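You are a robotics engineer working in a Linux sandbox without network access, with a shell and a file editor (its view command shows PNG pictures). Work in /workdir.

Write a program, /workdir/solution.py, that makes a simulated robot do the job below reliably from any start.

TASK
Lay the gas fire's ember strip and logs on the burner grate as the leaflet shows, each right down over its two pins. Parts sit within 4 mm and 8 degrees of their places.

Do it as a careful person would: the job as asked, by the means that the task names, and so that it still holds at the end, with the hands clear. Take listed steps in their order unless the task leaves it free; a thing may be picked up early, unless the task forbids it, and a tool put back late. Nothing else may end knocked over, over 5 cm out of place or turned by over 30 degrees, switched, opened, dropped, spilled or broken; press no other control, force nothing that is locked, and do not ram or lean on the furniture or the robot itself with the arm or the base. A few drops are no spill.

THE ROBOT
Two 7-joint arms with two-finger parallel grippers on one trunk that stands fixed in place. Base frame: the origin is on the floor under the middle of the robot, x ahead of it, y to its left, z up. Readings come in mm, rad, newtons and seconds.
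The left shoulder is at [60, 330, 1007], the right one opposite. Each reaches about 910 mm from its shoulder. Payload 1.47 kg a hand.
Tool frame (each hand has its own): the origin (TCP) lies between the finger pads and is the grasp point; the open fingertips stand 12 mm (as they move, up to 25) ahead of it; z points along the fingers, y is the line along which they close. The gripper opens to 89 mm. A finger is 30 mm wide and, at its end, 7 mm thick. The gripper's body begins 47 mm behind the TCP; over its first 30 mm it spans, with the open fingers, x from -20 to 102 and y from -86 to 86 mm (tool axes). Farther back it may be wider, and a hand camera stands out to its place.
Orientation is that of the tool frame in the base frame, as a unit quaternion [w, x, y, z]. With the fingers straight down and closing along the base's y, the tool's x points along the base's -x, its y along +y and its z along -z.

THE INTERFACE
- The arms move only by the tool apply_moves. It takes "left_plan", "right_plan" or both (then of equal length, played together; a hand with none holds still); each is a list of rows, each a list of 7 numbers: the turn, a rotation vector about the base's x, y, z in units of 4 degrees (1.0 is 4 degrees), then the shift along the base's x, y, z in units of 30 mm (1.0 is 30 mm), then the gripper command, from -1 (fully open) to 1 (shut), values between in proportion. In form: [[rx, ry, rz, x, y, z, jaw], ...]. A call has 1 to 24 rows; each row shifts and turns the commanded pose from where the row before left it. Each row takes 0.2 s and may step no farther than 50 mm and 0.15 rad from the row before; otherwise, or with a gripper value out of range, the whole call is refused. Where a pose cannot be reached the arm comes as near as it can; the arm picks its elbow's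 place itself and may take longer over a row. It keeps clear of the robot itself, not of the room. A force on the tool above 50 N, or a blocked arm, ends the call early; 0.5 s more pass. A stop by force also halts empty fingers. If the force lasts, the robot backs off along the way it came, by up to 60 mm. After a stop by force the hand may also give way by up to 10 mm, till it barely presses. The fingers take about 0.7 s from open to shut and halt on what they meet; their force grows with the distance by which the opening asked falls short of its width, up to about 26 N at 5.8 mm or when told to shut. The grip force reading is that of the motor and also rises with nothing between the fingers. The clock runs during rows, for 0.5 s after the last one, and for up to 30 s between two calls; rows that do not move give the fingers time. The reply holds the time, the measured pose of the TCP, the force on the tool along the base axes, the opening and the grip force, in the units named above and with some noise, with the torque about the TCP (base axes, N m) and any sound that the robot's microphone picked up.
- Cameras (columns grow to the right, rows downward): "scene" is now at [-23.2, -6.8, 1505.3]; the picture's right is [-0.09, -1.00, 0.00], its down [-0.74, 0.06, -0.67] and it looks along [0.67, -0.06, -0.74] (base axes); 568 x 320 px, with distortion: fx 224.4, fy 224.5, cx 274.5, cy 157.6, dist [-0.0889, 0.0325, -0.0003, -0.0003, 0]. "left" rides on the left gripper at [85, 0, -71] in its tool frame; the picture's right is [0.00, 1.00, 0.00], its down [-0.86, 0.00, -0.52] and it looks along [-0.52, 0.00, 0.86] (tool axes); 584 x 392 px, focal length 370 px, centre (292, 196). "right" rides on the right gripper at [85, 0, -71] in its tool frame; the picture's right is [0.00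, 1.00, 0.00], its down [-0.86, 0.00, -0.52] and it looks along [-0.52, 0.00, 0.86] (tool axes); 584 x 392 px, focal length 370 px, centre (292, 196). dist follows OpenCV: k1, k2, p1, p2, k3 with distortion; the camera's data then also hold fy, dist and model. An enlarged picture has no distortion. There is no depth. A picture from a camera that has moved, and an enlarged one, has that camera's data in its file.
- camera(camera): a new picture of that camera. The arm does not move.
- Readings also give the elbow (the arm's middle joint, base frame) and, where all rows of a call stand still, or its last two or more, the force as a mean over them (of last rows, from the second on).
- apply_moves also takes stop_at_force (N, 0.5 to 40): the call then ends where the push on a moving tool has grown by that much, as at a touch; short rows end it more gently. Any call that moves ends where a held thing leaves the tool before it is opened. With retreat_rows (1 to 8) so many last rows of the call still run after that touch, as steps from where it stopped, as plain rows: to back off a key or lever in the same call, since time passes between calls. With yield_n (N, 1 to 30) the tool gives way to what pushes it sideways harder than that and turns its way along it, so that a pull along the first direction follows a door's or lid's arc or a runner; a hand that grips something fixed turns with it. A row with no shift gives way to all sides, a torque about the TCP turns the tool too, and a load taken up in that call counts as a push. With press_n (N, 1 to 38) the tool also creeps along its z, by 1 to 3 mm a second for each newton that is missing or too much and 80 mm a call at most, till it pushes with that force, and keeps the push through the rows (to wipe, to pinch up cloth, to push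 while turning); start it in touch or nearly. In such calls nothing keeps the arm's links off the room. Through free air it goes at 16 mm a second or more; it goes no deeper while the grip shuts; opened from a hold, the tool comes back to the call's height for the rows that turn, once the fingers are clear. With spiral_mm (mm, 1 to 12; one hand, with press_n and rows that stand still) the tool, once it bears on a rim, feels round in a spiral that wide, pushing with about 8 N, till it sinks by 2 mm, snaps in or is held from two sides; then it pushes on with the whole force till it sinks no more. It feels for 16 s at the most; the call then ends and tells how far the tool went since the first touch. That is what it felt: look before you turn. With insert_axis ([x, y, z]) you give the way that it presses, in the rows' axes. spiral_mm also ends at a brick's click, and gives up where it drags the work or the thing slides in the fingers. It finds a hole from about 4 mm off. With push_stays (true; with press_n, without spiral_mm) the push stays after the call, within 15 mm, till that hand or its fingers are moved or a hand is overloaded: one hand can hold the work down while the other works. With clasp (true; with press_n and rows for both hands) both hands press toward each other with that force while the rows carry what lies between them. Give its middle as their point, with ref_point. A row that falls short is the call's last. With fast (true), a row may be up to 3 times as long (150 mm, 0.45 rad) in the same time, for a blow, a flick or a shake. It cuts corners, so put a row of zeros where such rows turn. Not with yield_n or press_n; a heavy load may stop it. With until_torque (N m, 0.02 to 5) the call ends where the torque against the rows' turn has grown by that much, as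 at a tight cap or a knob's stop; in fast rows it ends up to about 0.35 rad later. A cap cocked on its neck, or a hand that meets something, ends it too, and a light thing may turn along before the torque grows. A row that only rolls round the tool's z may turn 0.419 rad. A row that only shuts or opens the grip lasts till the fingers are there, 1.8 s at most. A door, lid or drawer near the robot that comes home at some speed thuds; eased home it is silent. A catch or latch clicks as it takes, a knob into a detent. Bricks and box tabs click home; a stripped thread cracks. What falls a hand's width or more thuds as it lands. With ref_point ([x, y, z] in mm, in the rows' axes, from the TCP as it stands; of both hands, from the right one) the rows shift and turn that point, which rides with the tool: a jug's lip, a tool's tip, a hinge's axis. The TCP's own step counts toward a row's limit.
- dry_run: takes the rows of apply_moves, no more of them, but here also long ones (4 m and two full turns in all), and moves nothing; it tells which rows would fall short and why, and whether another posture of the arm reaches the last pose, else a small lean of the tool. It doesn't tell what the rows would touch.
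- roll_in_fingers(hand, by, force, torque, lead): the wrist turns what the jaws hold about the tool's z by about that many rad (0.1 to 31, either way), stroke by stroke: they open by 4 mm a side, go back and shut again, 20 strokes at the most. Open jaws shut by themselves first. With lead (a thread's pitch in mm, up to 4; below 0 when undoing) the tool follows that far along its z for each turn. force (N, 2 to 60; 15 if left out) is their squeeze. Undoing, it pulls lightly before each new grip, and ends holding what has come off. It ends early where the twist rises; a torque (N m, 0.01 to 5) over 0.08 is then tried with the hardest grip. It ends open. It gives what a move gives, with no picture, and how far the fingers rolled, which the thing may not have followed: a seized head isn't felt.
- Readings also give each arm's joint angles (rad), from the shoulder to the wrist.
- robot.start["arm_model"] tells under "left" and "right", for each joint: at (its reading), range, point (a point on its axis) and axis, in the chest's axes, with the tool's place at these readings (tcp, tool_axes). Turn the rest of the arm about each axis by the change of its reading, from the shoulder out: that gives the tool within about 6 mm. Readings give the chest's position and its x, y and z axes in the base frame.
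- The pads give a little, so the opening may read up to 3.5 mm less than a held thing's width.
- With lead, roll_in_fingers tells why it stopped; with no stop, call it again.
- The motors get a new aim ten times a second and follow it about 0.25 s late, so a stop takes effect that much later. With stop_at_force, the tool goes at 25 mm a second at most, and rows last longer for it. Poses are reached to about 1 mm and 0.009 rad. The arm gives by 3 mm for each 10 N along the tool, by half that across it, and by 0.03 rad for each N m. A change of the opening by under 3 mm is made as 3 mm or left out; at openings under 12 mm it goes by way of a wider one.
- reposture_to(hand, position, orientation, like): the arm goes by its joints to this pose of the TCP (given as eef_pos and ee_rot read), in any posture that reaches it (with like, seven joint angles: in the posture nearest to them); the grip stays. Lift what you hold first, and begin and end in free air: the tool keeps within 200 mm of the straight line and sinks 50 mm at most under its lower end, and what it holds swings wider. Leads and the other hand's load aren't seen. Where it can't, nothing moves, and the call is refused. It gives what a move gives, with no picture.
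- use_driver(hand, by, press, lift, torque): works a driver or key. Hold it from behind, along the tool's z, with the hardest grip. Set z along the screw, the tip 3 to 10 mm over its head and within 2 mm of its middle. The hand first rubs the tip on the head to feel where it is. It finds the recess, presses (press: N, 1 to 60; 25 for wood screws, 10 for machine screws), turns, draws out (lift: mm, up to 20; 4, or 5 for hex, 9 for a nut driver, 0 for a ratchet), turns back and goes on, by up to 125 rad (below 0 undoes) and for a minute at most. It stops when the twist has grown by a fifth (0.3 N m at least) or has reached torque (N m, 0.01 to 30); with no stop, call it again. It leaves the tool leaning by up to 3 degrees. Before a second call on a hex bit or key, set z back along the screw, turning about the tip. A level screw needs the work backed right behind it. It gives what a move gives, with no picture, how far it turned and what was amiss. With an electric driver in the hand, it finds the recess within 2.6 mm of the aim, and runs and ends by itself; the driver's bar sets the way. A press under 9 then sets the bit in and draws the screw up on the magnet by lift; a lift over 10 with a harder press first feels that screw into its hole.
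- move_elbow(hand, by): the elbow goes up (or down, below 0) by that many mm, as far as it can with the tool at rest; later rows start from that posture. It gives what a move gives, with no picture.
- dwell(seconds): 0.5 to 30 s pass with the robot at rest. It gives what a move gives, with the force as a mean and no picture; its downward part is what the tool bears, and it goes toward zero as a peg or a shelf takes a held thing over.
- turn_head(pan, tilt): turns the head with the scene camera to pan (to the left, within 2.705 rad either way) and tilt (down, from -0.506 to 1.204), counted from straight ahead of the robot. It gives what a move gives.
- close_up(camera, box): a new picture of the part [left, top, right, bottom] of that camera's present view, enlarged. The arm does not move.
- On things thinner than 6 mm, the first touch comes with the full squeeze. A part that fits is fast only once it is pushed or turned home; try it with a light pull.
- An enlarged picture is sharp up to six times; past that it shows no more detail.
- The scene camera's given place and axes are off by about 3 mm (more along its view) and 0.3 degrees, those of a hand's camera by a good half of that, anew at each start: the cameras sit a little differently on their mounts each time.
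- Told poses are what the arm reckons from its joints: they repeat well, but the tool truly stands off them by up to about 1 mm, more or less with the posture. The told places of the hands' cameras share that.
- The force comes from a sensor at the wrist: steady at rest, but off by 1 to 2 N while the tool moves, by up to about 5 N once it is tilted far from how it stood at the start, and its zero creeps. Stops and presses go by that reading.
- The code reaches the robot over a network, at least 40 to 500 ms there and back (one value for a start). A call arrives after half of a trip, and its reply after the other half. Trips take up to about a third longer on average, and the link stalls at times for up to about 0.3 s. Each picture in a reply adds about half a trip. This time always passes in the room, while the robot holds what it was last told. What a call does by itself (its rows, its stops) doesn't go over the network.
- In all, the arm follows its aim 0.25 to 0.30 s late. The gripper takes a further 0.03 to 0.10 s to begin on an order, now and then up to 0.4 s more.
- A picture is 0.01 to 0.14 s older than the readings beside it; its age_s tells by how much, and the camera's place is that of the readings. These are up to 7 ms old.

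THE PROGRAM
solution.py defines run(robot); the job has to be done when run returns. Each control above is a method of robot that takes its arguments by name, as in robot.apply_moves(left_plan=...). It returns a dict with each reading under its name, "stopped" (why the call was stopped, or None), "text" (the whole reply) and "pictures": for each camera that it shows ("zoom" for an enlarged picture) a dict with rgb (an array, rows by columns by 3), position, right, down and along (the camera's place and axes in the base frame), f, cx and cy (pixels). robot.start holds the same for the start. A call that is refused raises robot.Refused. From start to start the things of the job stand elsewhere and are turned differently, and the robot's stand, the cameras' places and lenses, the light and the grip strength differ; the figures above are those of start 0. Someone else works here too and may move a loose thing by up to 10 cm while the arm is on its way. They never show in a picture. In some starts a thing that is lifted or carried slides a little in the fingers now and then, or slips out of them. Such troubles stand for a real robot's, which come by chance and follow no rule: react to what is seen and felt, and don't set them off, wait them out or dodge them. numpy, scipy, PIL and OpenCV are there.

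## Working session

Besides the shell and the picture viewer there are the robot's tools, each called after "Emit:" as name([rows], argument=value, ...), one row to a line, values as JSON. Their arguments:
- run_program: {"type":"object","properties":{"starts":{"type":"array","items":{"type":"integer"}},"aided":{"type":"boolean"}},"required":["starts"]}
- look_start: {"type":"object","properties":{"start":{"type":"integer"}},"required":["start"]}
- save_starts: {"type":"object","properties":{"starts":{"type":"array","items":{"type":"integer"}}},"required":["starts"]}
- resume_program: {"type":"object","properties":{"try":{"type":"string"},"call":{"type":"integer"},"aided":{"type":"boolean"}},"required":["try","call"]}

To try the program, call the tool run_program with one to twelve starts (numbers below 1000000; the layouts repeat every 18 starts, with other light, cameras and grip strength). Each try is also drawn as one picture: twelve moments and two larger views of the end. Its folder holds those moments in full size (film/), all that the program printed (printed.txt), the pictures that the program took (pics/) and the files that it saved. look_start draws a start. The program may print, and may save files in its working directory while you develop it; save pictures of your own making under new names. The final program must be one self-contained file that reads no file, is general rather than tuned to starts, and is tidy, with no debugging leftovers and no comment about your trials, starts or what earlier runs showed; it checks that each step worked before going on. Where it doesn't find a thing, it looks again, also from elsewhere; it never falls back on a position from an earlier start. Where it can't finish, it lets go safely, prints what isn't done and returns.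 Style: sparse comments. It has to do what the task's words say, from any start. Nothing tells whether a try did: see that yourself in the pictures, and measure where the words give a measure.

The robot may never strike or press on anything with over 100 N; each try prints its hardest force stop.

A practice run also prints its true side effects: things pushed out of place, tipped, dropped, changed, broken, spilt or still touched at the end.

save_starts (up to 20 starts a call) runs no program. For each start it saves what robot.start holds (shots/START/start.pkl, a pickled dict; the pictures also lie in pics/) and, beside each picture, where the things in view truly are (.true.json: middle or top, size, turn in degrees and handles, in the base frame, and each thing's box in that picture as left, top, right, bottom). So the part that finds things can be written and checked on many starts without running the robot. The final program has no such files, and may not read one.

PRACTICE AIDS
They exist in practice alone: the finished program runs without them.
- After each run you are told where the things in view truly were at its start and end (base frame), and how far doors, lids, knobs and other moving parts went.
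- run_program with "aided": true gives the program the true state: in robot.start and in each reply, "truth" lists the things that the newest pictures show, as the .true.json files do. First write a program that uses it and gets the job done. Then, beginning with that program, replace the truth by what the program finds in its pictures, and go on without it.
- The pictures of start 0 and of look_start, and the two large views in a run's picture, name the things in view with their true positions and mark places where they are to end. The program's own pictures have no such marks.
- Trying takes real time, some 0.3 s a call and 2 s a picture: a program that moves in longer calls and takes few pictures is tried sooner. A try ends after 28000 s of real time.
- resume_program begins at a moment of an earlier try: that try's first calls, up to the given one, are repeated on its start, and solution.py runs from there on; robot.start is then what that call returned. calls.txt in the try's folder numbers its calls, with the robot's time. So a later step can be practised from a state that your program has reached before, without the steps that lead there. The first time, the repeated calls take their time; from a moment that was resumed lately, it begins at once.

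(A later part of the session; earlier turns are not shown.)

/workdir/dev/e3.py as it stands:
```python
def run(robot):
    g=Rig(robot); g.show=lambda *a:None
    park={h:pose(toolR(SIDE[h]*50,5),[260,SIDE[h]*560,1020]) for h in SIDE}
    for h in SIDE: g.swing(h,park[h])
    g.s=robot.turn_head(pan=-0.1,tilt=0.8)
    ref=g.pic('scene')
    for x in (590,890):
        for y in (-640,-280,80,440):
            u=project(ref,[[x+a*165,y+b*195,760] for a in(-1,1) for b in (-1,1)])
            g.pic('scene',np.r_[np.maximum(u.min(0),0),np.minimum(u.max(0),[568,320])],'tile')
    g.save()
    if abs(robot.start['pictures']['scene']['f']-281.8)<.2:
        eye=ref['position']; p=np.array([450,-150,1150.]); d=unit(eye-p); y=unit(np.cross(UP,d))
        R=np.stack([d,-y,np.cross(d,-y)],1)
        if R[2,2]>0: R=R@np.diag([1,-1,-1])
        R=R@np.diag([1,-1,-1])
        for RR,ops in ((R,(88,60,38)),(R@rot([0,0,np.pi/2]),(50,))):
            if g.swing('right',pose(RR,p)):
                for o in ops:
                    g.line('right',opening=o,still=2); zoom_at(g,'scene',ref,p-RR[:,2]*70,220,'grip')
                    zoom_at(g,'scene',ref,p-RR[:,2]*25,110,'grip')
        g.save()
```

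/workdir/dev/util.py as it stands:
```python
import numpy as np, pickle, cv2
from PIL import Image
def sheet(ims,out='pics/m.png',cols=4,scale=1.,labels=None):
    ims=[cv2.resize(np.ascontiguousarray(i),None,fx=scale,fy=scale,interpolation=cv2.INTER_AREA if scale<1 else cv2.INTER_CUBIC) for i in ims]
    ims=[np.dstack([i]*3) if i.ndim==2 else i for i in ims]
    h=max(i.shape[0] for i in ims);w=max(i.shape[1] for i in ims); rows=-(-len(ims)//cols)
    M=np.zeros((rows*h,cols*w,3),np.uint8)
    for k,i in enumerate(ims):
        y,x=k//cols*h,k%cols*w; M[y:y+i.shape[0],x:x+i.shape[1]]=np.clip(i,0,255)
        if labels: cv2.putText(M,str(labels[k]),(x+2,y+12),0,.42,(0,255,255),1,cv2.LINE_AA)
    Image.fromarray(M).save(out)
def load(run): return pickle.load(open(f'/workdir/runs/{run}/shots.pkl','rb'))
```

```bash
mkdir -p /workdir/src; cd /workdir; cat > src/a_kit.py <<'EOF'
"""Lays a gas fire's ember strip and logs over their pins, in the leaflet's order.

Lengths are in mm. A part's frame lies in the middle of its underside, with x along it and z up.
The grate's lies on the table under the middle of the pan, with x toward the gas inlet and y away
from the prongs.
"""
import itertools
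from collections import namedtuple
from functools import lru_cache

import cv2
import numpy as np
from scipy.optimize import least_squares
from scipy.spatial.transform import Rotation

TABLE_Z = 740.0
UP = np.array([0.0, 0.0, 1.0])
SIDE = {"left": 1.0, "right": -1.0}

HOLE_RADIUS = 4.4
PIN_HEIGHT = 19.0
BAR_TOP = 50.0
BACK, MIDDLE, FRONT = 63.3, -32.7, -82.7
GRATE = "burner grate"

# span: between its holes; studs: x of the pins that it carries; pins: (carrier, x, y) of those that it goes over
Part = namedtuple("Part", "name length width height span studs pins")
PARTS = {part.name: part for part in (
    Part("ember strip", 260, 28, 22, 150.0, (), ((GRATE, -75, FRONT), (GRATE, 75, FRONT))),
    Part("long oak log", 335, 53, 48, 300.0, (-50, 50), ((GRATE, -150, BACK), (GRATE, 150, BACK))),
    Part("split log", 190, 47, 48, 150.0, (0,), ((GRATE, 0, MIDDLE), (GRATE, 150, MIDDLE))),
    Part("charred log", 125, 47, 48, 75.0, (0,), ((GRATE, -150, MIDDLE), (GRATE, -75, MIDDLE))),
    Part("grey log", 145, 39, 36, 99.2, (0,), (("split log", 0, 0), ("long oak log", 50, 0))),
    Part("birch log", 165, 39, 36, 114.55, (0,), (("charred log", 0, 0), ("long oak log", -50, 0))),
    Part("thin branch", 225, 29, 26, 143.75, (), (("birch log", 0, 0), ("grey log", 0, 0))),
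)}

# Mean and spread of (log green, log red/green, log green/blue), counted from the table top's.
COLOURS = {
    "ember strip": ((-0.69, 0.56, 0.34), (0.35, 0.11, 0.17)),
    "long oak log": ((-0.74, 0.15, 0.06), (0.22, 0.045, 0.07)),
    "split log": ((-0.02, 0.06, 0.14), (0.17, 0.035, 0.045)),
    "charred log": ((-1.12, -0.08, -0.24), (0.22, 0.03, 0.04)),
    "grey log": ((-0.37, -0.11, -0.25), (0.22, 0.03, 0.04)),
    "birch log": ((0.26, -0.13, -0.23), (0.19, 0.03, 0.04)),
    "thin branch": ((-0.71, 0.29, 0.13), (0.24, 0.055, 0.07)),
    GRATE: ((-0.86, -0.12, -0.23), (0.24, 0.03, 0.06)),
    "table": ((0.0, 0.0, 0.0), (0.11, 0.022, 0.025)),
    "shadow": ((-0.35, 0.02, 0.0), (0.25, 0.035, 0.04)),
}


# ---------------------------------------------------------------- geometry

def unit(v):
    return v / (np.linalg.norm(v, axis=-1, keepdims=True) + 1e-12)


def rot(vector):
    return Rotation.from_rotvec(vector).as_matrix()


def rotvec(matrix):
    return Rotation.from_matrix(matrix).as_rotvec()


def pose(place=(0, 0, 0), axes=np.eye(3)):
    frame = np.eye(4)
    frame[:3, :3], frame[:3, 3] = axes, place
    return frame


def twist(six):
    return pose(six[:3], rot(six[3:]))


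def level(place, yaw):
    return pose(place, rot(UP * yaw))


def yaw_of(frame):
    return np.arctan2(frame[1, 0], frame[0, 0])


def wrap(angle):
    return (angle + np.pi) % (2 * np.pi) - np.pi


def shifted(frame, by):
    return pose(by) @ frame


def apply(frame, points):
    return np.asarray(points) @ frame[:3, :3].T + frame[:3, 3]


def apply_all(frames, points):
    return points @ frames[:, :3, :3].transpose(0, 2, 1) + frames[:, None, :3, 3]


def local(frame, points):
    return (np.asarray(points) - frame[:3, 3]) @ frame[:3, :3]


def lattice(*axes):
    return np.array(list(itertools.product(*axes)), float)


def tool_axes(heading, pitch=0.0, roll=0.0):
    """Fingers down, the camera toward heading; pitch lifts the camera's side, roll is about the heading."""
    return rot(UP * heading) @ rot([roll, 0, 0]) @ rot([0, -pitch, 0]) @ np.diag([1.0, -1.0, -1.0])


HALF_TURN = level((0, 0, 0), np.pi)
CORNERS = lattice((-1, 1), (-1, 1), (-1, 1))

# A box whose edges along x are rounded.
Solid = namedtuple("Solid", "frame half radius", defaults=(0.0,))


def distance(solids, points):
    nearest = np.full(points.shape[:-1], np.inf)
    for frame, half, radius in solids:
        x, y, z = np.moveaxis(np.abs(local(frame, points)) - half + (0, radius, radius), -1, 0)
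        across = np.hypot(np.maximum(y, 0), np.maximum(z, 0)) + np.minimum(np.maximum(y, z), 0) - radius
        nearest = np.minimum(nearest, np.maximum(x, across))
    return nearest


def pin_solid(frame, x, y, z):
    return Solid(frame @ pose((x, y, z + PIN_HEIGHT / 2)), np.array([3.5, 3.5, PIN_HEIGHT / 2]))


def grate_body(frame):
    solids = [Solid(frame @ pose((0, 0, 27.3)), np.array([178.8, 99.1, 12.0]))]
    for x in (-150, -75, 0, 75, 150):
        solids.append(Solid(frame @ pose((x, -11.65, 44.5)), np.array([5.6, 114.55, 5.2])))
        solids.append(Solid(frame @ pose((x, -126.5, 60.2), rot([0.44, 0, 0])), np.array([5.65, 4.15, 16.0])))
    return solids


def solids_of(name, frame):
    if name == GRATE:
        pins = [pin[1:] for part in PARTS.values() for pin in part.pins if pin[0] == GRATE]
        inlet = Solid(frame @ pose((192, 58, 26)), np.array([13.0, 10.0, 10.0]))
        return grate_body(frame) + [inlet] + [pin_solid(frame, x, y, BAR_TOP) for x, y in pins]
    part = PARTS[name]
    half = np.array([part.length, part.width, part.height]) / 2
    body = Solid(frame @ pose(UP * half[2]), half, 0.7 * half.min())
    return [body] + [pin_solid(frame, x, 0, part.height) for x in part.studs]


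def holes_of(part):
    return lattice((-part.span / 2, part.span / 2), (0,), (part.height,))


def spine_of(part, count):
    return lattice(np.linspace(-0.5, 0.5, count) * part.length, (0,), (part.height / 2,))


def skin_of(part):
    around = np.arange(8) * np.pi / 4
    ring = np.stack([0 * around, np.cos(around) * part.width / 2, np.sin(around) * part.height / 2], 1)
    return (spine_of(part, part.length // 10)[:, None] + ring).reshape(-1, 3)


EOF
cat > src/b_vision.py <<'EOF'
# ---------------------------------------------------------------- seeing

class View:
    """A picture and its camera. mount is the camera's error as known so far, shared by its views."""

    def __init__(self, data, mount):
        self.data, self.mount = data, mount
        self.told = pose(data["position"], np.stack([data["right"], data["down"], data["along"]], 1))
        self.rgb = np.asarray(data["rgb"], np.float32)
        self.grey = self.rgb.mean(2)
        self.size = np.array(self.grey.shape[::-1])

    @property
    def frame(self):
        return self.told @ twist(self.mount)

    @property
    def eye(self):
        return self.frame[:3, 3]

    def project(self, points):
        data, seen = self.data, local(self.frame, points)
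        xy = seen[..., :2] / np.maximum(seen[..., 2:], 1.0)
        if data.get("dist") is not None:
            square = np.minimum((xy ** 2).sum(-1, keepdims=True), 2.5)
            xy = xy * (1 + data["dist"][0] * square + data["dist"][1] * square ** 2)
        return xy * (data["f"], data.get("fy", data["f"])) + (data["cx"], data["cy"])

    def shows(self, points):
        pixels = self.project(points)
        return ((pixels > 0) & (pixels < self.size)).all(-1)

    def sample(self, image, points):
        """The image at a list or a grid of points in the room; NaN outside the picture."""
        pixels = (self.project(points) - 0.5).astype(np.float32)
        grid = pixels if pixels.ndim == 3 else pixels[None]
        values = cv2.remap(image, grid, None, cv2.INTER_LINEAR, borderValue=(np.nan,) * 4)
        return values.reshape(pixels.shape[:-1] + image.shape[2:])

    def silhouette(self, solids):
        mask = np.zeros(self.grey.shape, np.float32)
        for solid in solids:
            pixels = np.clip(self.project(apply(solid.frame, CORNERS * solid.half)), -2e4, 2e4)
            cv2.fillConvexPoly(mask, cv2.convexHull(pixels.astype(np.int32)), 1.0)
        return mask


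def at_height(eye, point, z):
    return eye + (point - eye) * (z - eye[2]) / (point[..., 2:] - eye[2])


# Says that points of a thing lie at those seen (camera frame) along the weights, which are 1 / uncertainty long.
Sighting = namedtuple("Sighting", "view points seen weights")


def misfit(sighting, frame):
    view, points, seen, weights = sighting
    return ((local(view.frame, apply(frame, points)) - seen) * weights).sum(1)


def fit_pose(frame, sightings, play, pivot=None):
    """Moves frame onto the sightings; play is how far it may shift and turn along the pivot's axes."""
    pivot = frame if pivot is None else pivot
    rest = np.linalg.inv(pivot) @ frame

    def moved(x):
        return pivot @ twist(x * play) @ rest

    def errors(x):
        return np.concatenate([misfit(sighting, moved(x)) for sighting in sightings] + [x])

    result = least_squares(errors, np.zeros(6), loss="soft_l1")
    return moved(result.x), np.abs(result.fun[:-6])


def find_hole(view, guess, axes, reach):
    """The middle and the apparent radius of the dark circle near guess, in the plane of axes' x and y."""
    pitch = 0.25
    ticks = np.arange(-int((reach + 7) / pitch), int((reach + 7) / pitch) + 1) * pitch
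    grid = np.stack(np.meshgrid(ticks, ticks), -1)
    plane = axes[:, :2].T
    scale = view.data["f"] / np.linalg.norm(guess - view.eye)
    grey = cv2.GaussianBlur(view.grey, (0, 0), max(0.6, 0.1 * scale))
    patch = cv2.GaussianBlur(np.log(view.sample(grey, guess + grid @ plane) + 8), (0, 0), 1.2)
    slope = np.nan_to_num(np.stack(np.gradient(patch)[::-1], -1))
    slope /= np.linalg.norm(slope, axis=-1, keepdims=True) + 0.02
    cut = slice(len(ticks) // 2 - 23, len(ticks) // 2 + 24)
    ring = np.exp(-0.5 * ((np.linalg.norm(grid[cut, cut], axis=-1) - HOLE_RADIUS) / 0.35) ** 2)
    kernel = unit(grid[cut, cut]) * (ring / ring.sum())[..., None]
    score = sum(cv2.filter2D(slope[..., k], -1, kernel[..., k]) for k in (0, 1))
    score[np.linalg.norm(grid, axis=-1) > reach] = 0
    if score.max() < 0.3:
        return None
    middle, radius = grid[np.unravel_index(score.argmax(), score.shape)], HOLE_RADIUS

    around = np.arange(72) * np.pi / 36
    basis = np.stack([np.cos(around), np.sin(around), np.ones(72)], 1)
    steps = np.linspace(-1.3, 1.3, 53)
    for _ in range(2):
        spokes = middle + basis[:, None, :2] * (radius + steps)[:, None]
        profile = cv2.GaussianBlur(view.sample(grey, guess + spokes @ plane), (0, 0), 3, sigmaY=0.8)
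        rise = np.nan_to_num(np.gradient(profile, axis=1))
        rim, usable = steps[rise.argmax(1)], rise.max(1) > 0
        weight = usable * 1.0
        for width in (0.6, 0.3, 0.2, 0.15, 0.15):
            change = np.linalg.lstsq(basis * weight[:, None], rim * weight, rcond=None)[0]
            error = np.abs(rim - basis @ change)
            weight = usable / (1 + (error / width) ** 2)
        middle, radius = middle + change[:2], radius + change[2]
    if (usable & (error < 0.35)).mean() < 0.7:
        return None
    return guess + middle @ plane, radius


def sight_hole(view, frame, hole, reach):
    guess = apply(frame, hole)
    found = find_hole(view, guess, frame[:3, :3], reach)
    if found is None:
        return None
    seen = local(view.frame, found[0])
    far = np.linalg.norm(seen)
    if abs(found[1] - HOLE_RADIUS) > 0.4 + HOLE_RADIUS * reach / far:
        return None
    along = unit(seen)
    across = unit(np.cross(along, [0, 1, 0]))
    blur = 0.05 + 0.3 * far / view.data["f"]
    weights = np.array([across / 0.5, np.cross(along, across) / 0.5, along * HOLE_RADIUS / (far * blur)])
    return Sighting(view, np.tile(hole, (3, 1)), np.tile(seen * HOLE_RADIUS / found[1], (3, 1)), weights)


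def level_pose(part, sightings, z):
    """The part lying level at height z with its holes on the two lines of sight, if they fit it."""
    a, b = [at_height(s.view.eye, apply(s.view.frame, s.seen[0]), z + part.height) for s in sightings]
    if abs(np.linalg.norm(b - a) - part.span) > 1.8:
        return None
    return level((a + b) / 2 - UP * part.height, np.arctan2(b[1] - a[1], b[0] - a[0]))


def contour(solids, eye):
    """Points on the boxes' edges that bound them as seen from eye, and the ways outward there."""
    points, normals = [], []
    for (frame, half, _), k, si, sj in itertools.product(solids, range(3), (-1, 1), (-1, 1)):
        i, j, source = (k + 1) % 3, (k + 2) % 3, local(frame, eye)
        if (si * source[i] > half[i]) == (sj * source[j] > half[j]):
            continue
        edge = np.zeros((max(2, int(half[k] / 2)), 3))
        edge[:, k] = np.linspace(3 - half[k], half[k] - 3, len(edge))
        edge[:, i], edge[:, j] = si * half[i], sj * half[j]
        out = unit(np.cross(np.eye(3)[k], edge - source))
        points.append(apply(frame, edge))
        normals.append(out * np.sign(out[:, [i]] * si + out[:, [j]] * sj) @ frame[:3, :3].T)
    return np.vstack(points), np.vstack(normals)


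def sight_grate(view, frame, reach, others=()):
    """The steps from dark to light near the grate's expected outline, and how many were looked for."""
    points, out = contour(grate_body(frame), view.eye)
    mask = view.silhouette(grate_body(frame) + list(others))
    free = (view.sample(mask, points + 2.5 * out) == 0) & (view.sample(mask, points + 5 * out) == 0)
    steps = np.arange(-reach - 1.5, reach + 1.55, 0.1)
    lines = points[:, None] + steps[:, None] * out[:, None]
    profile = view.sample(cv2.GaussianBlur(view.grey, (0, 0), 0.8), lines)
    rise = np.nan_to_num(np.gradient(cv2.GaussianBlur(profile, (0, 1), 2.5), axis=1))
    row, best = np.arange(len(points)), rise[:, 15:-15].argmax(1) + 15
    good = free & (profile[row, best + 14] + 10 > 1.6 * (profile[row, best - 14] + 10))
    sighting = Sighting(view, local(frame, points[good]), local(view.frame, lines[row, best][good]),
                        out[good] @ view.frame[:3, :3] / 0.3)
    return sighting, free.sum()


def fit_grate(views, frame, reaches, others=()):
    """The grate's pose refined on its outline, and the share of the outline that fits."""
    share = 0.0
    for reach in reaches:
        sightings, counts = zip(*[sight_grate(view, frame, reach, others) for view in views])
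        frame, errors = fit_pose(frame, sightings, np.array([20, 20, 0, 0, 0, 0.2]))
        share = (errors < 4).sum() / max(sum(counts), 40)
    return frame, share


class TableMap:
    """The views laid out flat a little above the table top, with each cell's likely material."""

    CELL = 3.0

    def __init__(self, views):
        self.eye = views[0].eye
        x, y = np.meshgrid(np.arange(400, 1150, self.CELL), np.arange(-900, 700, self.CELL))
        self.cells = np.dstack([x, y, np.full_like(x, TABLE_Z + 18)])
        layers = np.array([view.sample(cv2.GaussianBlur(view.rgb, (0, 0), 1.2), self.cells) for view in views])
        count = np.isfinite(layers).sum(0)
        self.covered = count[..., 0] > 0
        red, green, blue = np.moveaxis(np.log(np.nansum(layers, 0) / np.maximum(count, 1) + 6), -1, 0)
        colour = np.dstack([green, red - green, green - blue])

        u, v = (x - 750) / 300, (y + 100) / 600
        core = self.covered & (abs(u) < 0.8) & (abs(v) < 0.95)
        terms = np.dstack([u ** 0, u, v, u * u, u * v, v * v])
        table = np.median(colour[core & (green > np.percentile(green[core], 35))], axis=0)
        for _ in range(3):
            bare = core & (abs(colour - table) < (0.25, 0.05, 0.07)).all(2)
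            normal = terms[bare].T @ terms[bare] + np.diag([1e-6, 5, 5, 20, 20, 20])
            table = terms @ np.linalg.solve(normal, terms[bare].T @ colour[bare])
        self.colour = colour - table
        odds = {name: (1 + (((self.colour - mean) / spread) ** 2).sum(2) / 6) ** -4.5 / np.prod(spread)
                for name, (mean, spread) in COLOURS.items()}
        total = sum(odds.values()) + 1.0
        self.chance = {name: (self.covered * value / total).astype(np.float32) for name, value in odds.items()}

    def biggest(self, mask, closing):
        mask = cv2.morphologyEx(mask.astype(np.uint8), cv2.MORPH_CLOSE, np.ones((closing, closing)))
        mask = cv2.morphologyEx(mask, cv2.MORPH_OPEN, np.ones((19, 19)))
        count, labels, stats, _ = cv2.connectedComponentsWithStats(mask)
        return labels == 1 + stats[1:, cv2.CC_STAT_AREA].argmax() if count > 1 else labels > 0

    def table_top(self):
        """The table top's four corners."""
        bare = self.biggest((abs(self.colour) < (0.4, 0.06, 0.08)).all(2) & self.covered, 3)
        points = at_height(self.eye, self.cells[bare], TABLE_Z)[:, :2]
        return cv2.boxPoints(cv2.minAreaRect(points.astype(np.float32))).astype(float)

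    def inside(self, corners):
        return edge_margin(corners, at_height(self.eye, self.cells, TABLE_Z)) > 0

    def leaflet(self, corners):
        """The leaning leaflet as solids: none where there is none."""
        pale = (self.colour[..., 0] > -0.1) & (self.colour[..., 1] < -0.08) & (self.colour[..., 2] < -0.14)
        pale &= self.covered & self.inside(corners)
        count, labels, stats, _ = cv2.connectedComponentsWithStats(pale.astype(np.uint8))
        widths = stats[1:, cv2.CC_STAT_HEIGHT] * self.CELL
        if count < 2 or widths.max() < 250:
            return []
        sheet = labels == 1 + widths.argmax()
        rows = np.flatnonzero(sheet.any(1))
        foot = at_height(self.eye, self.cells[rows, sheet[rows].argmax(1)], TABLE_Z)
        step = foot[30:] - foot[:-30]
        slope = np.median(step[:, 0] / step[:, 1])
        ahead = foot[:, 0] - slope * foot[:, 1]
        straight = foot[abs(ahead - np.percentile(ahead, 40, method="nearest")) < 6]
        frame = level((straight[0] + straight[-1]) / 2, -np.arctan(slope)) @ pose(axes=rot([0, 0.42, 0]))
        return [Solid(frame @ pose((40, 0, 150)), np.array([42.0, 225.0, 155.0]))]

    def hidden_by(self, solids):
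        mask = np.zeros(self.covered.shape, np.uint8)
        for solid in solids:
            points = at_height(self.eye, apply(solid.frame, CORNERS * solid.half), self.cells[0, 0, 2])
            cells = (points - self.cells[0, 0])[:, :2] / self.CELL
            cv2.fillConvexPoly(mask, cv2.convexHull(cells.round().astype(np.int32)), 1)
        return mask > 0

    def find_bar(self, chance, length, width):
        """The rectangle that best covers a patch of chance: its score (1 at best), middle and yaw."""
        ticks = np.arange(-int(np.hypot(length, width) / 2 / self.CELL) - 9, 0.5) * self.CELL
        x, y = np.meshgrid(*[np.r_[ticks, -ticks[-2::-1]]] * 2)
        best = (-1.0, None, 0.0)
        for step, count in ((np.pi / 24, 12), (np.pi / 144, 4)):
            for yaw in best[2] + step * np.arange(-count, count):
                out = np.maximum(abs(x * np.cos(yaw) + y * np.sin(yaw)) - length / 2,
                                 abs(y * np.cos(yaw) - x * np.sin(yaw)) - width / 2)
                body, rim = np.clip(0.5 - out / 12, 0, 1), np.clip(1 - abs(out - 16) / 10, 0, 1)
                kernel = body / body.sum() - 0.8 * rim / rim.sum()
                score = cv2.filter2D(chance, -1, kernel, borderType=cv2.BORDER_CONSTANT)
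                if score.max() > best[0]:
                    best = (score.max(), self.cells[np.unravel_index(score.argmax(), score.shape)], yaw)
        return best


def edge_margin(corners, points):
    """How far the points lie inside the rectangle with these corners."""
    inward = unit(corners.mean(0) - (corners + np.roll(corners, 1, 0)) / 2)
    return ((points[..., None, :2] - corners) * inward).sum(-1).min(-1)


EOF
cat > dev/lib.py <<'EOF'
import sys,glob; sys.path.insert(0,'/workdir/dev')
from util import *
exec(compile(''.join(open(f).read() for f in sorted(glob.glob('/workdir/src/*.py'))),'/workdir/dev/joined.py','exec'))
open('/workdir/dev/joined.py','w').write(''.join(open(f).read() for f in sorted(glob.glob('/workdir/src/*.py'))))
np.set_printoptions(precision=2,suppress=True,linewidth=170)
SURVEYS=sorted(glob.glob('/workdir/runs/00[78]_start*'),key=lambda r:int(r.split('start')[1])%18)
TRUTH=pickle.load(open('/workdir/dev/truth.pkl','rb'))
def true_pose(t):
    F=level([*t['centre'][:2],t['foot_top_z'][0]],np.radians(t['yaw']))
    return F@pose((-12.5,17.4,0)) if t['name']==GRATE else F
EOF
cat > dev/t1.py <<'EOF'
from lib import *
import time
ims=[];ROOM={}
for k,r in enumerate(SURVEYS):
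    t0=time.time()
    V=[View(s,np.zeros(6)) for s in load(r.split('/')[-1]) if s['tag']=='tile']
    M=TableMap(V); top=M.table_top(); leaf=M.leaflet(top); ROOM[k]=(top,[tuple(s) for s in leaf])
    free=M.inside(top)&~M.hidden_by(leaf)
    sc,c,yaw=M.find_bar((M.chance[GRATE]+M.chance['charred log'])*free,365,210)
    c=at_height(M.eye,c,TABLE_Z+28)-28*UP
    fits=[fit_grate(V,level(c,yaw+a),(14,8,4,2)) for a in (0,np.pi)]
    G,sh=max(fits,key=lambda f:f[1]); T=true_pose(TRUTH[k][GRATE])
    print(k,'top',top.min(0).round(),top.max(0).round(),'G %.2f'%sc,(c-T[:3,3])[:2].round(),[round(f[1],2) for f in fits],(G-T)[:2,3].round(1),np.degrees(wrap(yaw_of(G)-yaw_of(T))).round(1),end='\n    ')
    free&=~M.hidden_by(solids_of(GRATE,G))
    for n,p in PARTS.items():
        ch=M.chance[n]+(M.chance[GRATE] if n=='charred log' else 0)
        sc,c,yaw=M.find_bar(ch*free,p.length,p.width*1.2); c=at_height(M.eye,c,TABLE_Z+p.height*.7); c[2]=TABLE_Z
        T=true_pose(TRUTH[k][n]); F=level(c,yaw)
        e=min(np.linalg.norm(apply(f,holes_of(p))-apply(T,holes_of(p)),axis=1).max() for f in (F,F@HALF_TURN))
        print(n[:4],'%.2f %.0f'%(sc,e),end=' | ')
    print('%.1fs'%(time.time()-t0))
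    im=np.clip(128+M.colour*[100,400,400],0,255); im[~free]*=.5
    ims.append(im.astype(np.uint8).transpose(1,0,2)[::-1,::-1])
sheet(ims,cols=3,scale=.8,labels=list(range(18))); pickle.dump(ROOM,open('dev/room.pkl','wb'))
EOF
python3 dev/t1.py | sed 's/np.float64//g'
```

```text
0 top [ 494. -178.] [1139.  557.] G 0.59 [ -6. 105.] [(0.15), (0.12)] [-5.3 96.7] 0.3
    embe 0.66 4 | long 0.23 66 | spli 0.02 610 | char 0.31 980 | grey 0.64 14 | birc 0.02 850 | thin 0.12 843 | 3.1s
1 top [500.  63.] [1136.  541.] G 0.03 [-37. 373.] [(0.07), (0.04)] [-39.  385.3] 0.0
    embe 0.30 95 | long 0.45 122 | spli 0.00 635 | char 0.01 780 | grey 0.02 383 | birc 0.00 650 | thin 0.10 735 | 2.8s
2 top [ 492. -113.] [1139.  549.] G 0.46 [57. 88.] [(0.09), (0.09)] [34.6 83.4] -84.7
    embe 0.64 3 | long 0.74 17 | spli 0.01 535 | char 0.32 992 | grey 0.68 9 | birc 0.77 555 | thin 0.13 569 | 2.9s
3 top [ 490. -799.] [1175. -286.] G 0.16 [ -26. -199.] [(0.02), (0.02)] [ -39.1 -193.3] -55.9
    embe 0.00 647 | long 0.03 632 | spli 0.03 172 | char 0.88 11 | grey 0.08 853 | birc 0.62 33 | thin 0.12 95 | 2.9s
4 top [ 487. -743.] [1175.  108.] G 0.81 [ 1. -1.] [(0.53), (0.35)] [1.8 0.6] -0.4
    embe 0.01 829 | long 0.07 764 | spli 0.87 12 | char 0.72 29 | grey 0.15 831 | birc 0.74 8 | thin 0.67 8 | 2.9s
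5 top [ 481. -501.] [1133.  495.] G 0.82 [ 1. -7.] [(0.31), (0.48)] [ 2.1 -6.7] -0.6
    embe 0.67 9 | long 0.75 17 | spli 0.86 8 | char 0.27 938 | grey 0.64 12 | birc 0.03 779 | thin 0.12 811 | 2.8s
6 top [ 484. -783.] [1175.   80.] G 0.79 [-2.  4.] [(0.4), (0.27)] [-3.   5.9] 0.3
    embe 0.01 633 | long 0.08 563 | spli 0.85 12 | char 0.91 20 | grey 0.12 866 | birc 0.75 11 | thin 0.79 7 | 2.9s
7 top [ 481. -746.] [1175.  135.] G 0.87 [-5. -3.] [(0.49), (0.33)] [-4.7 -2.5] -0.3
    embe 0.01 811 | long 0.10 777 | spli 0.86 4 | char 0.93 17 | grey 0.19 835 | birc 0.79 3 | thin 0.86 17 | 3.0s
8 top [ 481. -701.] [1178.  -82.] G 0.10 [ -43. -441.] [(0.04), (0.11)] [ -15.4 -441.5] -121.9
    embe 0.03 628 | long 0.06 538 | spli 0.52 25 | char 0.30 625 | grey 0.11 697 | birc 0.61 448 | thin 0.07 328 | 2.8s
9 top [ 490. -752.] [1175.  544.] G 0.85 [ 5. -3.] [(0.41), (0.64)] [ 6.  -1.8] 0.0
    embe 0.64 4 | long 0.74 17 | spli 0.83 15 | char 0.78 17 | grey 0.66 13 | birc 0.78 18 | thin 0.76 14 | 2.8s
10 top [ 484. -697.] [1175.  593.] G 0.84 [-3. -5.] [(0.36), (0.52)] [-2.4 -4.3] -0.5
    embe 0.67 7 | long 0.74 16 | spli 0.86 3 | char 0.92 16 | grey 0.63 8 | birc 0.81 5 | thin 0.86 12 | 3.0s
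11 top [ 481. -792.] [1175.   80.] G 0.78 [-5.  1.] [(0.48), (0.31)] [-4.5  0.7] 0.2
    embe 0.01 799 | long 0.10 768 | spli 0.87 6 | char 0.91 16 | grey 0.10 898 | birc 0.82 5 | thin 0.89 12 | 2.6s
12 top [ 490. -746.] [1175. -175.] G 0.29 [  37. -172.] [(0.05), (0.03)] [  19.5 -180.8] 91.9
    embe 0.02 686 | long 0.08 641 | spli 0.04 61 | char 0.80 22 | grey 0.13 813 | birc 0.73 13 | thin 0.75 8 | 3.0s
13 top [ 490. -851.] [1169.  455.] G 0.76 [ 5. -3.] [(0.21), (0.39)] [8.1 2.5] 0.1
    embe 0.63 25 | long 0.74 24 | spli 0.85 19 | char 0.86 17 | grey 0.64 19 | birc 0.82 11 | thin 0.86 9 | 2.6s
14 top [ 484. -743.] [1175.  553.] G 0.77 [0. 5.] [(0.58), (0.25)] [0.7 2.5] -0.3
    embe 0.66 3 | long 0.74 17 | spli 0.82 9 | char 0.74 28 | grey 0.78 10 | birc 0.79 7 | thin 0.83 6 | 2.4s
15 top [ 487. -789.] [1175.   71.] G 0.88 [-0.  2.] [(0.36), (0.25)] [-1.3  3.3] 0.6
    embe 0.04 535 | long 0.07 536 | spli 0.84 11 | char 0.88 15 | grey 0.12 874 | birc 0.83 9 | thin 0.73 5 | 2.5s
16 top [ 484. -737.] [1175.  553.] G 0.81 [-0.  1.] [(0.52), (0.34)] [0.5 3.7] -0.2
    embe 0.66 2 | long 0.75 9 | spli 0.84 12 | char 0.91 18 | grey 0.74 10 | birc 0.82 11 | thin 0.75 10 | 2.7s
17 top [ 478. -789.] [1175.   74.] G 0.89 [-9. -0.] [(0.36), (0.52)] [-9.2  2. ] 0.2
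    embe 0.02 833 | long 0.11 40 | spli 0.86 6 | char 0.88 24 | grey 0.16 892 | birc 0.82 10 | thin 0.88 21 | 2.9s
```

View /workdir/pics/m.png

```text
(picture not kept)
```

```bash
cd /workdir; ls; ls src dev; cat src/a_kit.py
```

```text
dev
mont.py
pics
runs
shots
solution.py
src
start0
dev:
a1.py
a2.py
a3.py
a4.py
a5.py
base0.py
cal10.npy
e1.py
e2.py
e3.py
e4.py
joined.py
lib.py
room.pkl
t1.py
truth.pkl
util.py
vis0.py

src:
a_kit.py
b_vision.py
"""Lays a gas fire's ember strip and logs over their pins, in the leaflet's order.

Lengths are in mm. A part's frame lies in the middle of its underside, with x along it and z up.
The grate's lies on the table under the middle of the pan, with x toward the gas inlet and y away
from the prongs.
"""
import itertools
from collections import namedtuple
from functools import lru_cache

import cv2
import numpy as np
from scipy.optimize import least_squares
from scipy.spatial.transform import Rotation

TABLE_Z = 740.0
UP = np.array([0.0, 0.0, 1.0])
SIDE = {"left": 1.0, "right": -1.0}

HOLE_RADIUS = 4.4
PIN_HEIGHT = 19.0
BAR_TOP = 50.0
BACK, MIDDLE, FRONT = 63.3, -32.7, -82.7
GRATE = "burner grate"

# span: between its holes; studs: x of the pins that it carries; pins: (carrier, x, y) of those that it goes over
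Part = namedtuple("Part", "name length width height span studs pins")
PARTS = {part.name: part for part in (
    Part("ember strip", 260, 28, 22, 150.0, (), ((GRATE, -75, FRONT), (GRATE, 75, FRONT))),
    Part("long oak log", 335, 53, 48, 300.0, (-50, 50), ((GRATE, -150, BACK), (GRATE, 150, BACK))),
    Part("split log", 190, 47, 48, 150.0, (0,), ((GRATE, 0, MIDDLE), (GRATE, 150, MIDDLE))),
    Part("charred log", 125, 47, 48, 75.0, (0,), ((GRATE, -150, MIDDLE), (GRATE, -75, MIDDLE))),
    Part("grey log", 145, 39, 36, 99.2, (0,), (("split log", 0, 0), ("long oak log", 50, 0))),
    Part("birch log", 165, 39, 36, 114.55, (0,), (("charred log", 0, 0), ("long oak log", -50, 0))),
    Part("thin branch", 225, 29, 26, 143.75, (), (("birch log", 0, 0), ("grey log", 0, 0))),
)}

# Mean and spread of (log green, log red/green, log green/blue), counted from the table top's.
COLOURS = {
    "ember strip": ((-0.69, 0.56, 0.34), (0.35, 0.11, 0.17)),
    "long oak log": ((-0.74, 0.15, 0.06), (0.22, 0.045, 0.07)),
    "split log": ((-0.02, 0.06, 0.14), (0.17, 0.035, 0.045)),
    "charred log": ((-1.12, -0.08, -0.24), (0.22, 0.03, 0.04)),
    "grey log": ((-0.37, -0.11, -0.25), (0.22, 0.03, 0.04)),
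    "birch log": ((0.26, -0.13, -0.23), (0.19, 0.03, 0.04)),
    "thin branch": ((-0.71, 0.29, 0.13), (0.24, 0.055, 0.07)),
    GRATE: ((-0.86, -0.12, -0.23), (0.24, 0.03, 0.06)),
    "table": ((0.0, 0.0, 0.0), (0.11, 0.022, 0.025)),
    "shadow": ((-0.35, 0.02, 0.0), (0.25, 0.035, 0.04)),
}


# ---------------------------------------------------------------- geometry

def unit(v):
    return v / (np.linalg.norm(v, axis=-1, keepdims=True) + 1e-12)


def rot(vector):
    return Rotation.from_rotvec(vector).as_matrix()


def rotvec(matrix):
    return Rotation.from_matrix(matrix).as_rotvec()


def pose(place=(0, 0, 0), axes=np.eye(3)):
    frame = np.eye(4)
    frame[:3, :3], frame[:3, 3] = axes, place
    return frame


def twist(six):
    return pose(six[:3], rot(six[3:]))


def level(place, yaw):
    return pose(place, rot(UP * yaw))


def yaw_of(frame):
    return np.arctan2(frame[1, 0], frame[0, 0])


def wrap(angle):
    return (angle + np.pi) % (2 * np.pi) - np.pi


def shifted(frame, by):
    return pose(by) @ frame


def apply(frame, points):
    return np.asarray(points) @ frame[:3, :3].T + frame[:3, 3]


def apply_all(frames, points):
    return points @ frames[:, :3, :3].transpose(0, 2, 1) + frames[:, None, :3, 3]


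def local(frame, points):
    return (np.asarray(points) - frame[:3, 3]) @ frame[:3, :3]


def lattice(*axes):
    return np.array(list(itertools.product(*axes)), float)


def tool_axes(heading, pitch=0.0, roll=0.0):
    """Fingers down, the camera toward heading; pitch lifts the camera's side, roll is about the heading."""
    return rot(UP * heading) @ rot([roll, 0, 0]) @ rot([0, -pitch, 0]) @ np.diag([1.0, -1.0, -1.0])


HALF_TURN = level((0, 0, 0), np.pi)
CORNERS = lattice((-1, 1), (-1, 1), (-1, 1))

# A box whose edges along x are rounded.
Solid = namedtuple("Solid", "frame half radius", defaults=(0.0,))


def distance(solids, points):
    nearest = np.full(points.shape[:-1], np.inf)
    for frame, half, radius in solids:
        x, y, z = np.moveaxis(np.abs(local(frame, points)) - half + (0, radius, radius), -1, 0)
        across = np.hypot(np.maximum(y, 0), np.maximum(z, 0)) + np.minimum(np.maximum(y, z), 0) - radius
        nearest = np.minimum(nearest, np.maximum(x, across))
    return nearest


def pin_solid(frame, x, y, z):
    return Solid(frame @ pose((x, y, z + PIN_HEIGHT / 2)), np.array([3.5, 3.5, PIN_HEIGHT / 2]))


def grate_body(frame):
    solids = [Solid(frame @ pose((0, 0, 27.3)), np.array([178.8, 99.1, 12.0]))]
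    for x in (-150, -75, 0, 75, 150):
        solids.append(Solid(frame @ pose((x, -11.65, 44.5)), np.array([5.6, 114.55, 5.2])))
        solids.append(Solid(frame @ pose((x, -126.5, 60.2), rot([0.44, 0, 0])), np.array([5.65, 4.15, 16.0])))
    return solids


def solids_of(name, frame):
    if name == GRATE:
        pins = [pin[1:] for part in PARTS.values() for pin in part.pins if pin[0] == GRATE]
        inlet = Solid(frame @ pose((192, 58, 26)), np.array([13.0, 10.0, 10.0]))
        return grate_body(frame) + [inlet] + [pin_solid(frame, x, y, BAR_TOP) for x, y in pins]
    part = PARTS[name]
    half = np.array([part.length, part.width, part.height]) / 2
    body = Solid(frame @ pose(UP * half[2]), half, 0.7 * half.min())
    return [body] + [pin_solid(frame, x, 0, part.height) for x in part.studs]


def holes_of(part):
    return lattice((-part.span / 2, part.span / 2), (0,), (part.height,))


def spine_of(part, count):
    return lattice(np.linspace(-0.5, 0.5, count) * part.length, (0,), (part.height / 2,))


def skin_of(part):
    around = np.arange(8) * np.pi / 4
    ring = np.stack([0 * around, np.cos(around) * part.width / 2, np.sin(around) * part.height / 2], 1)
    return (spine_of(part, part.length // 10)[:, None] + ring).reshape(-1, 3)
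```

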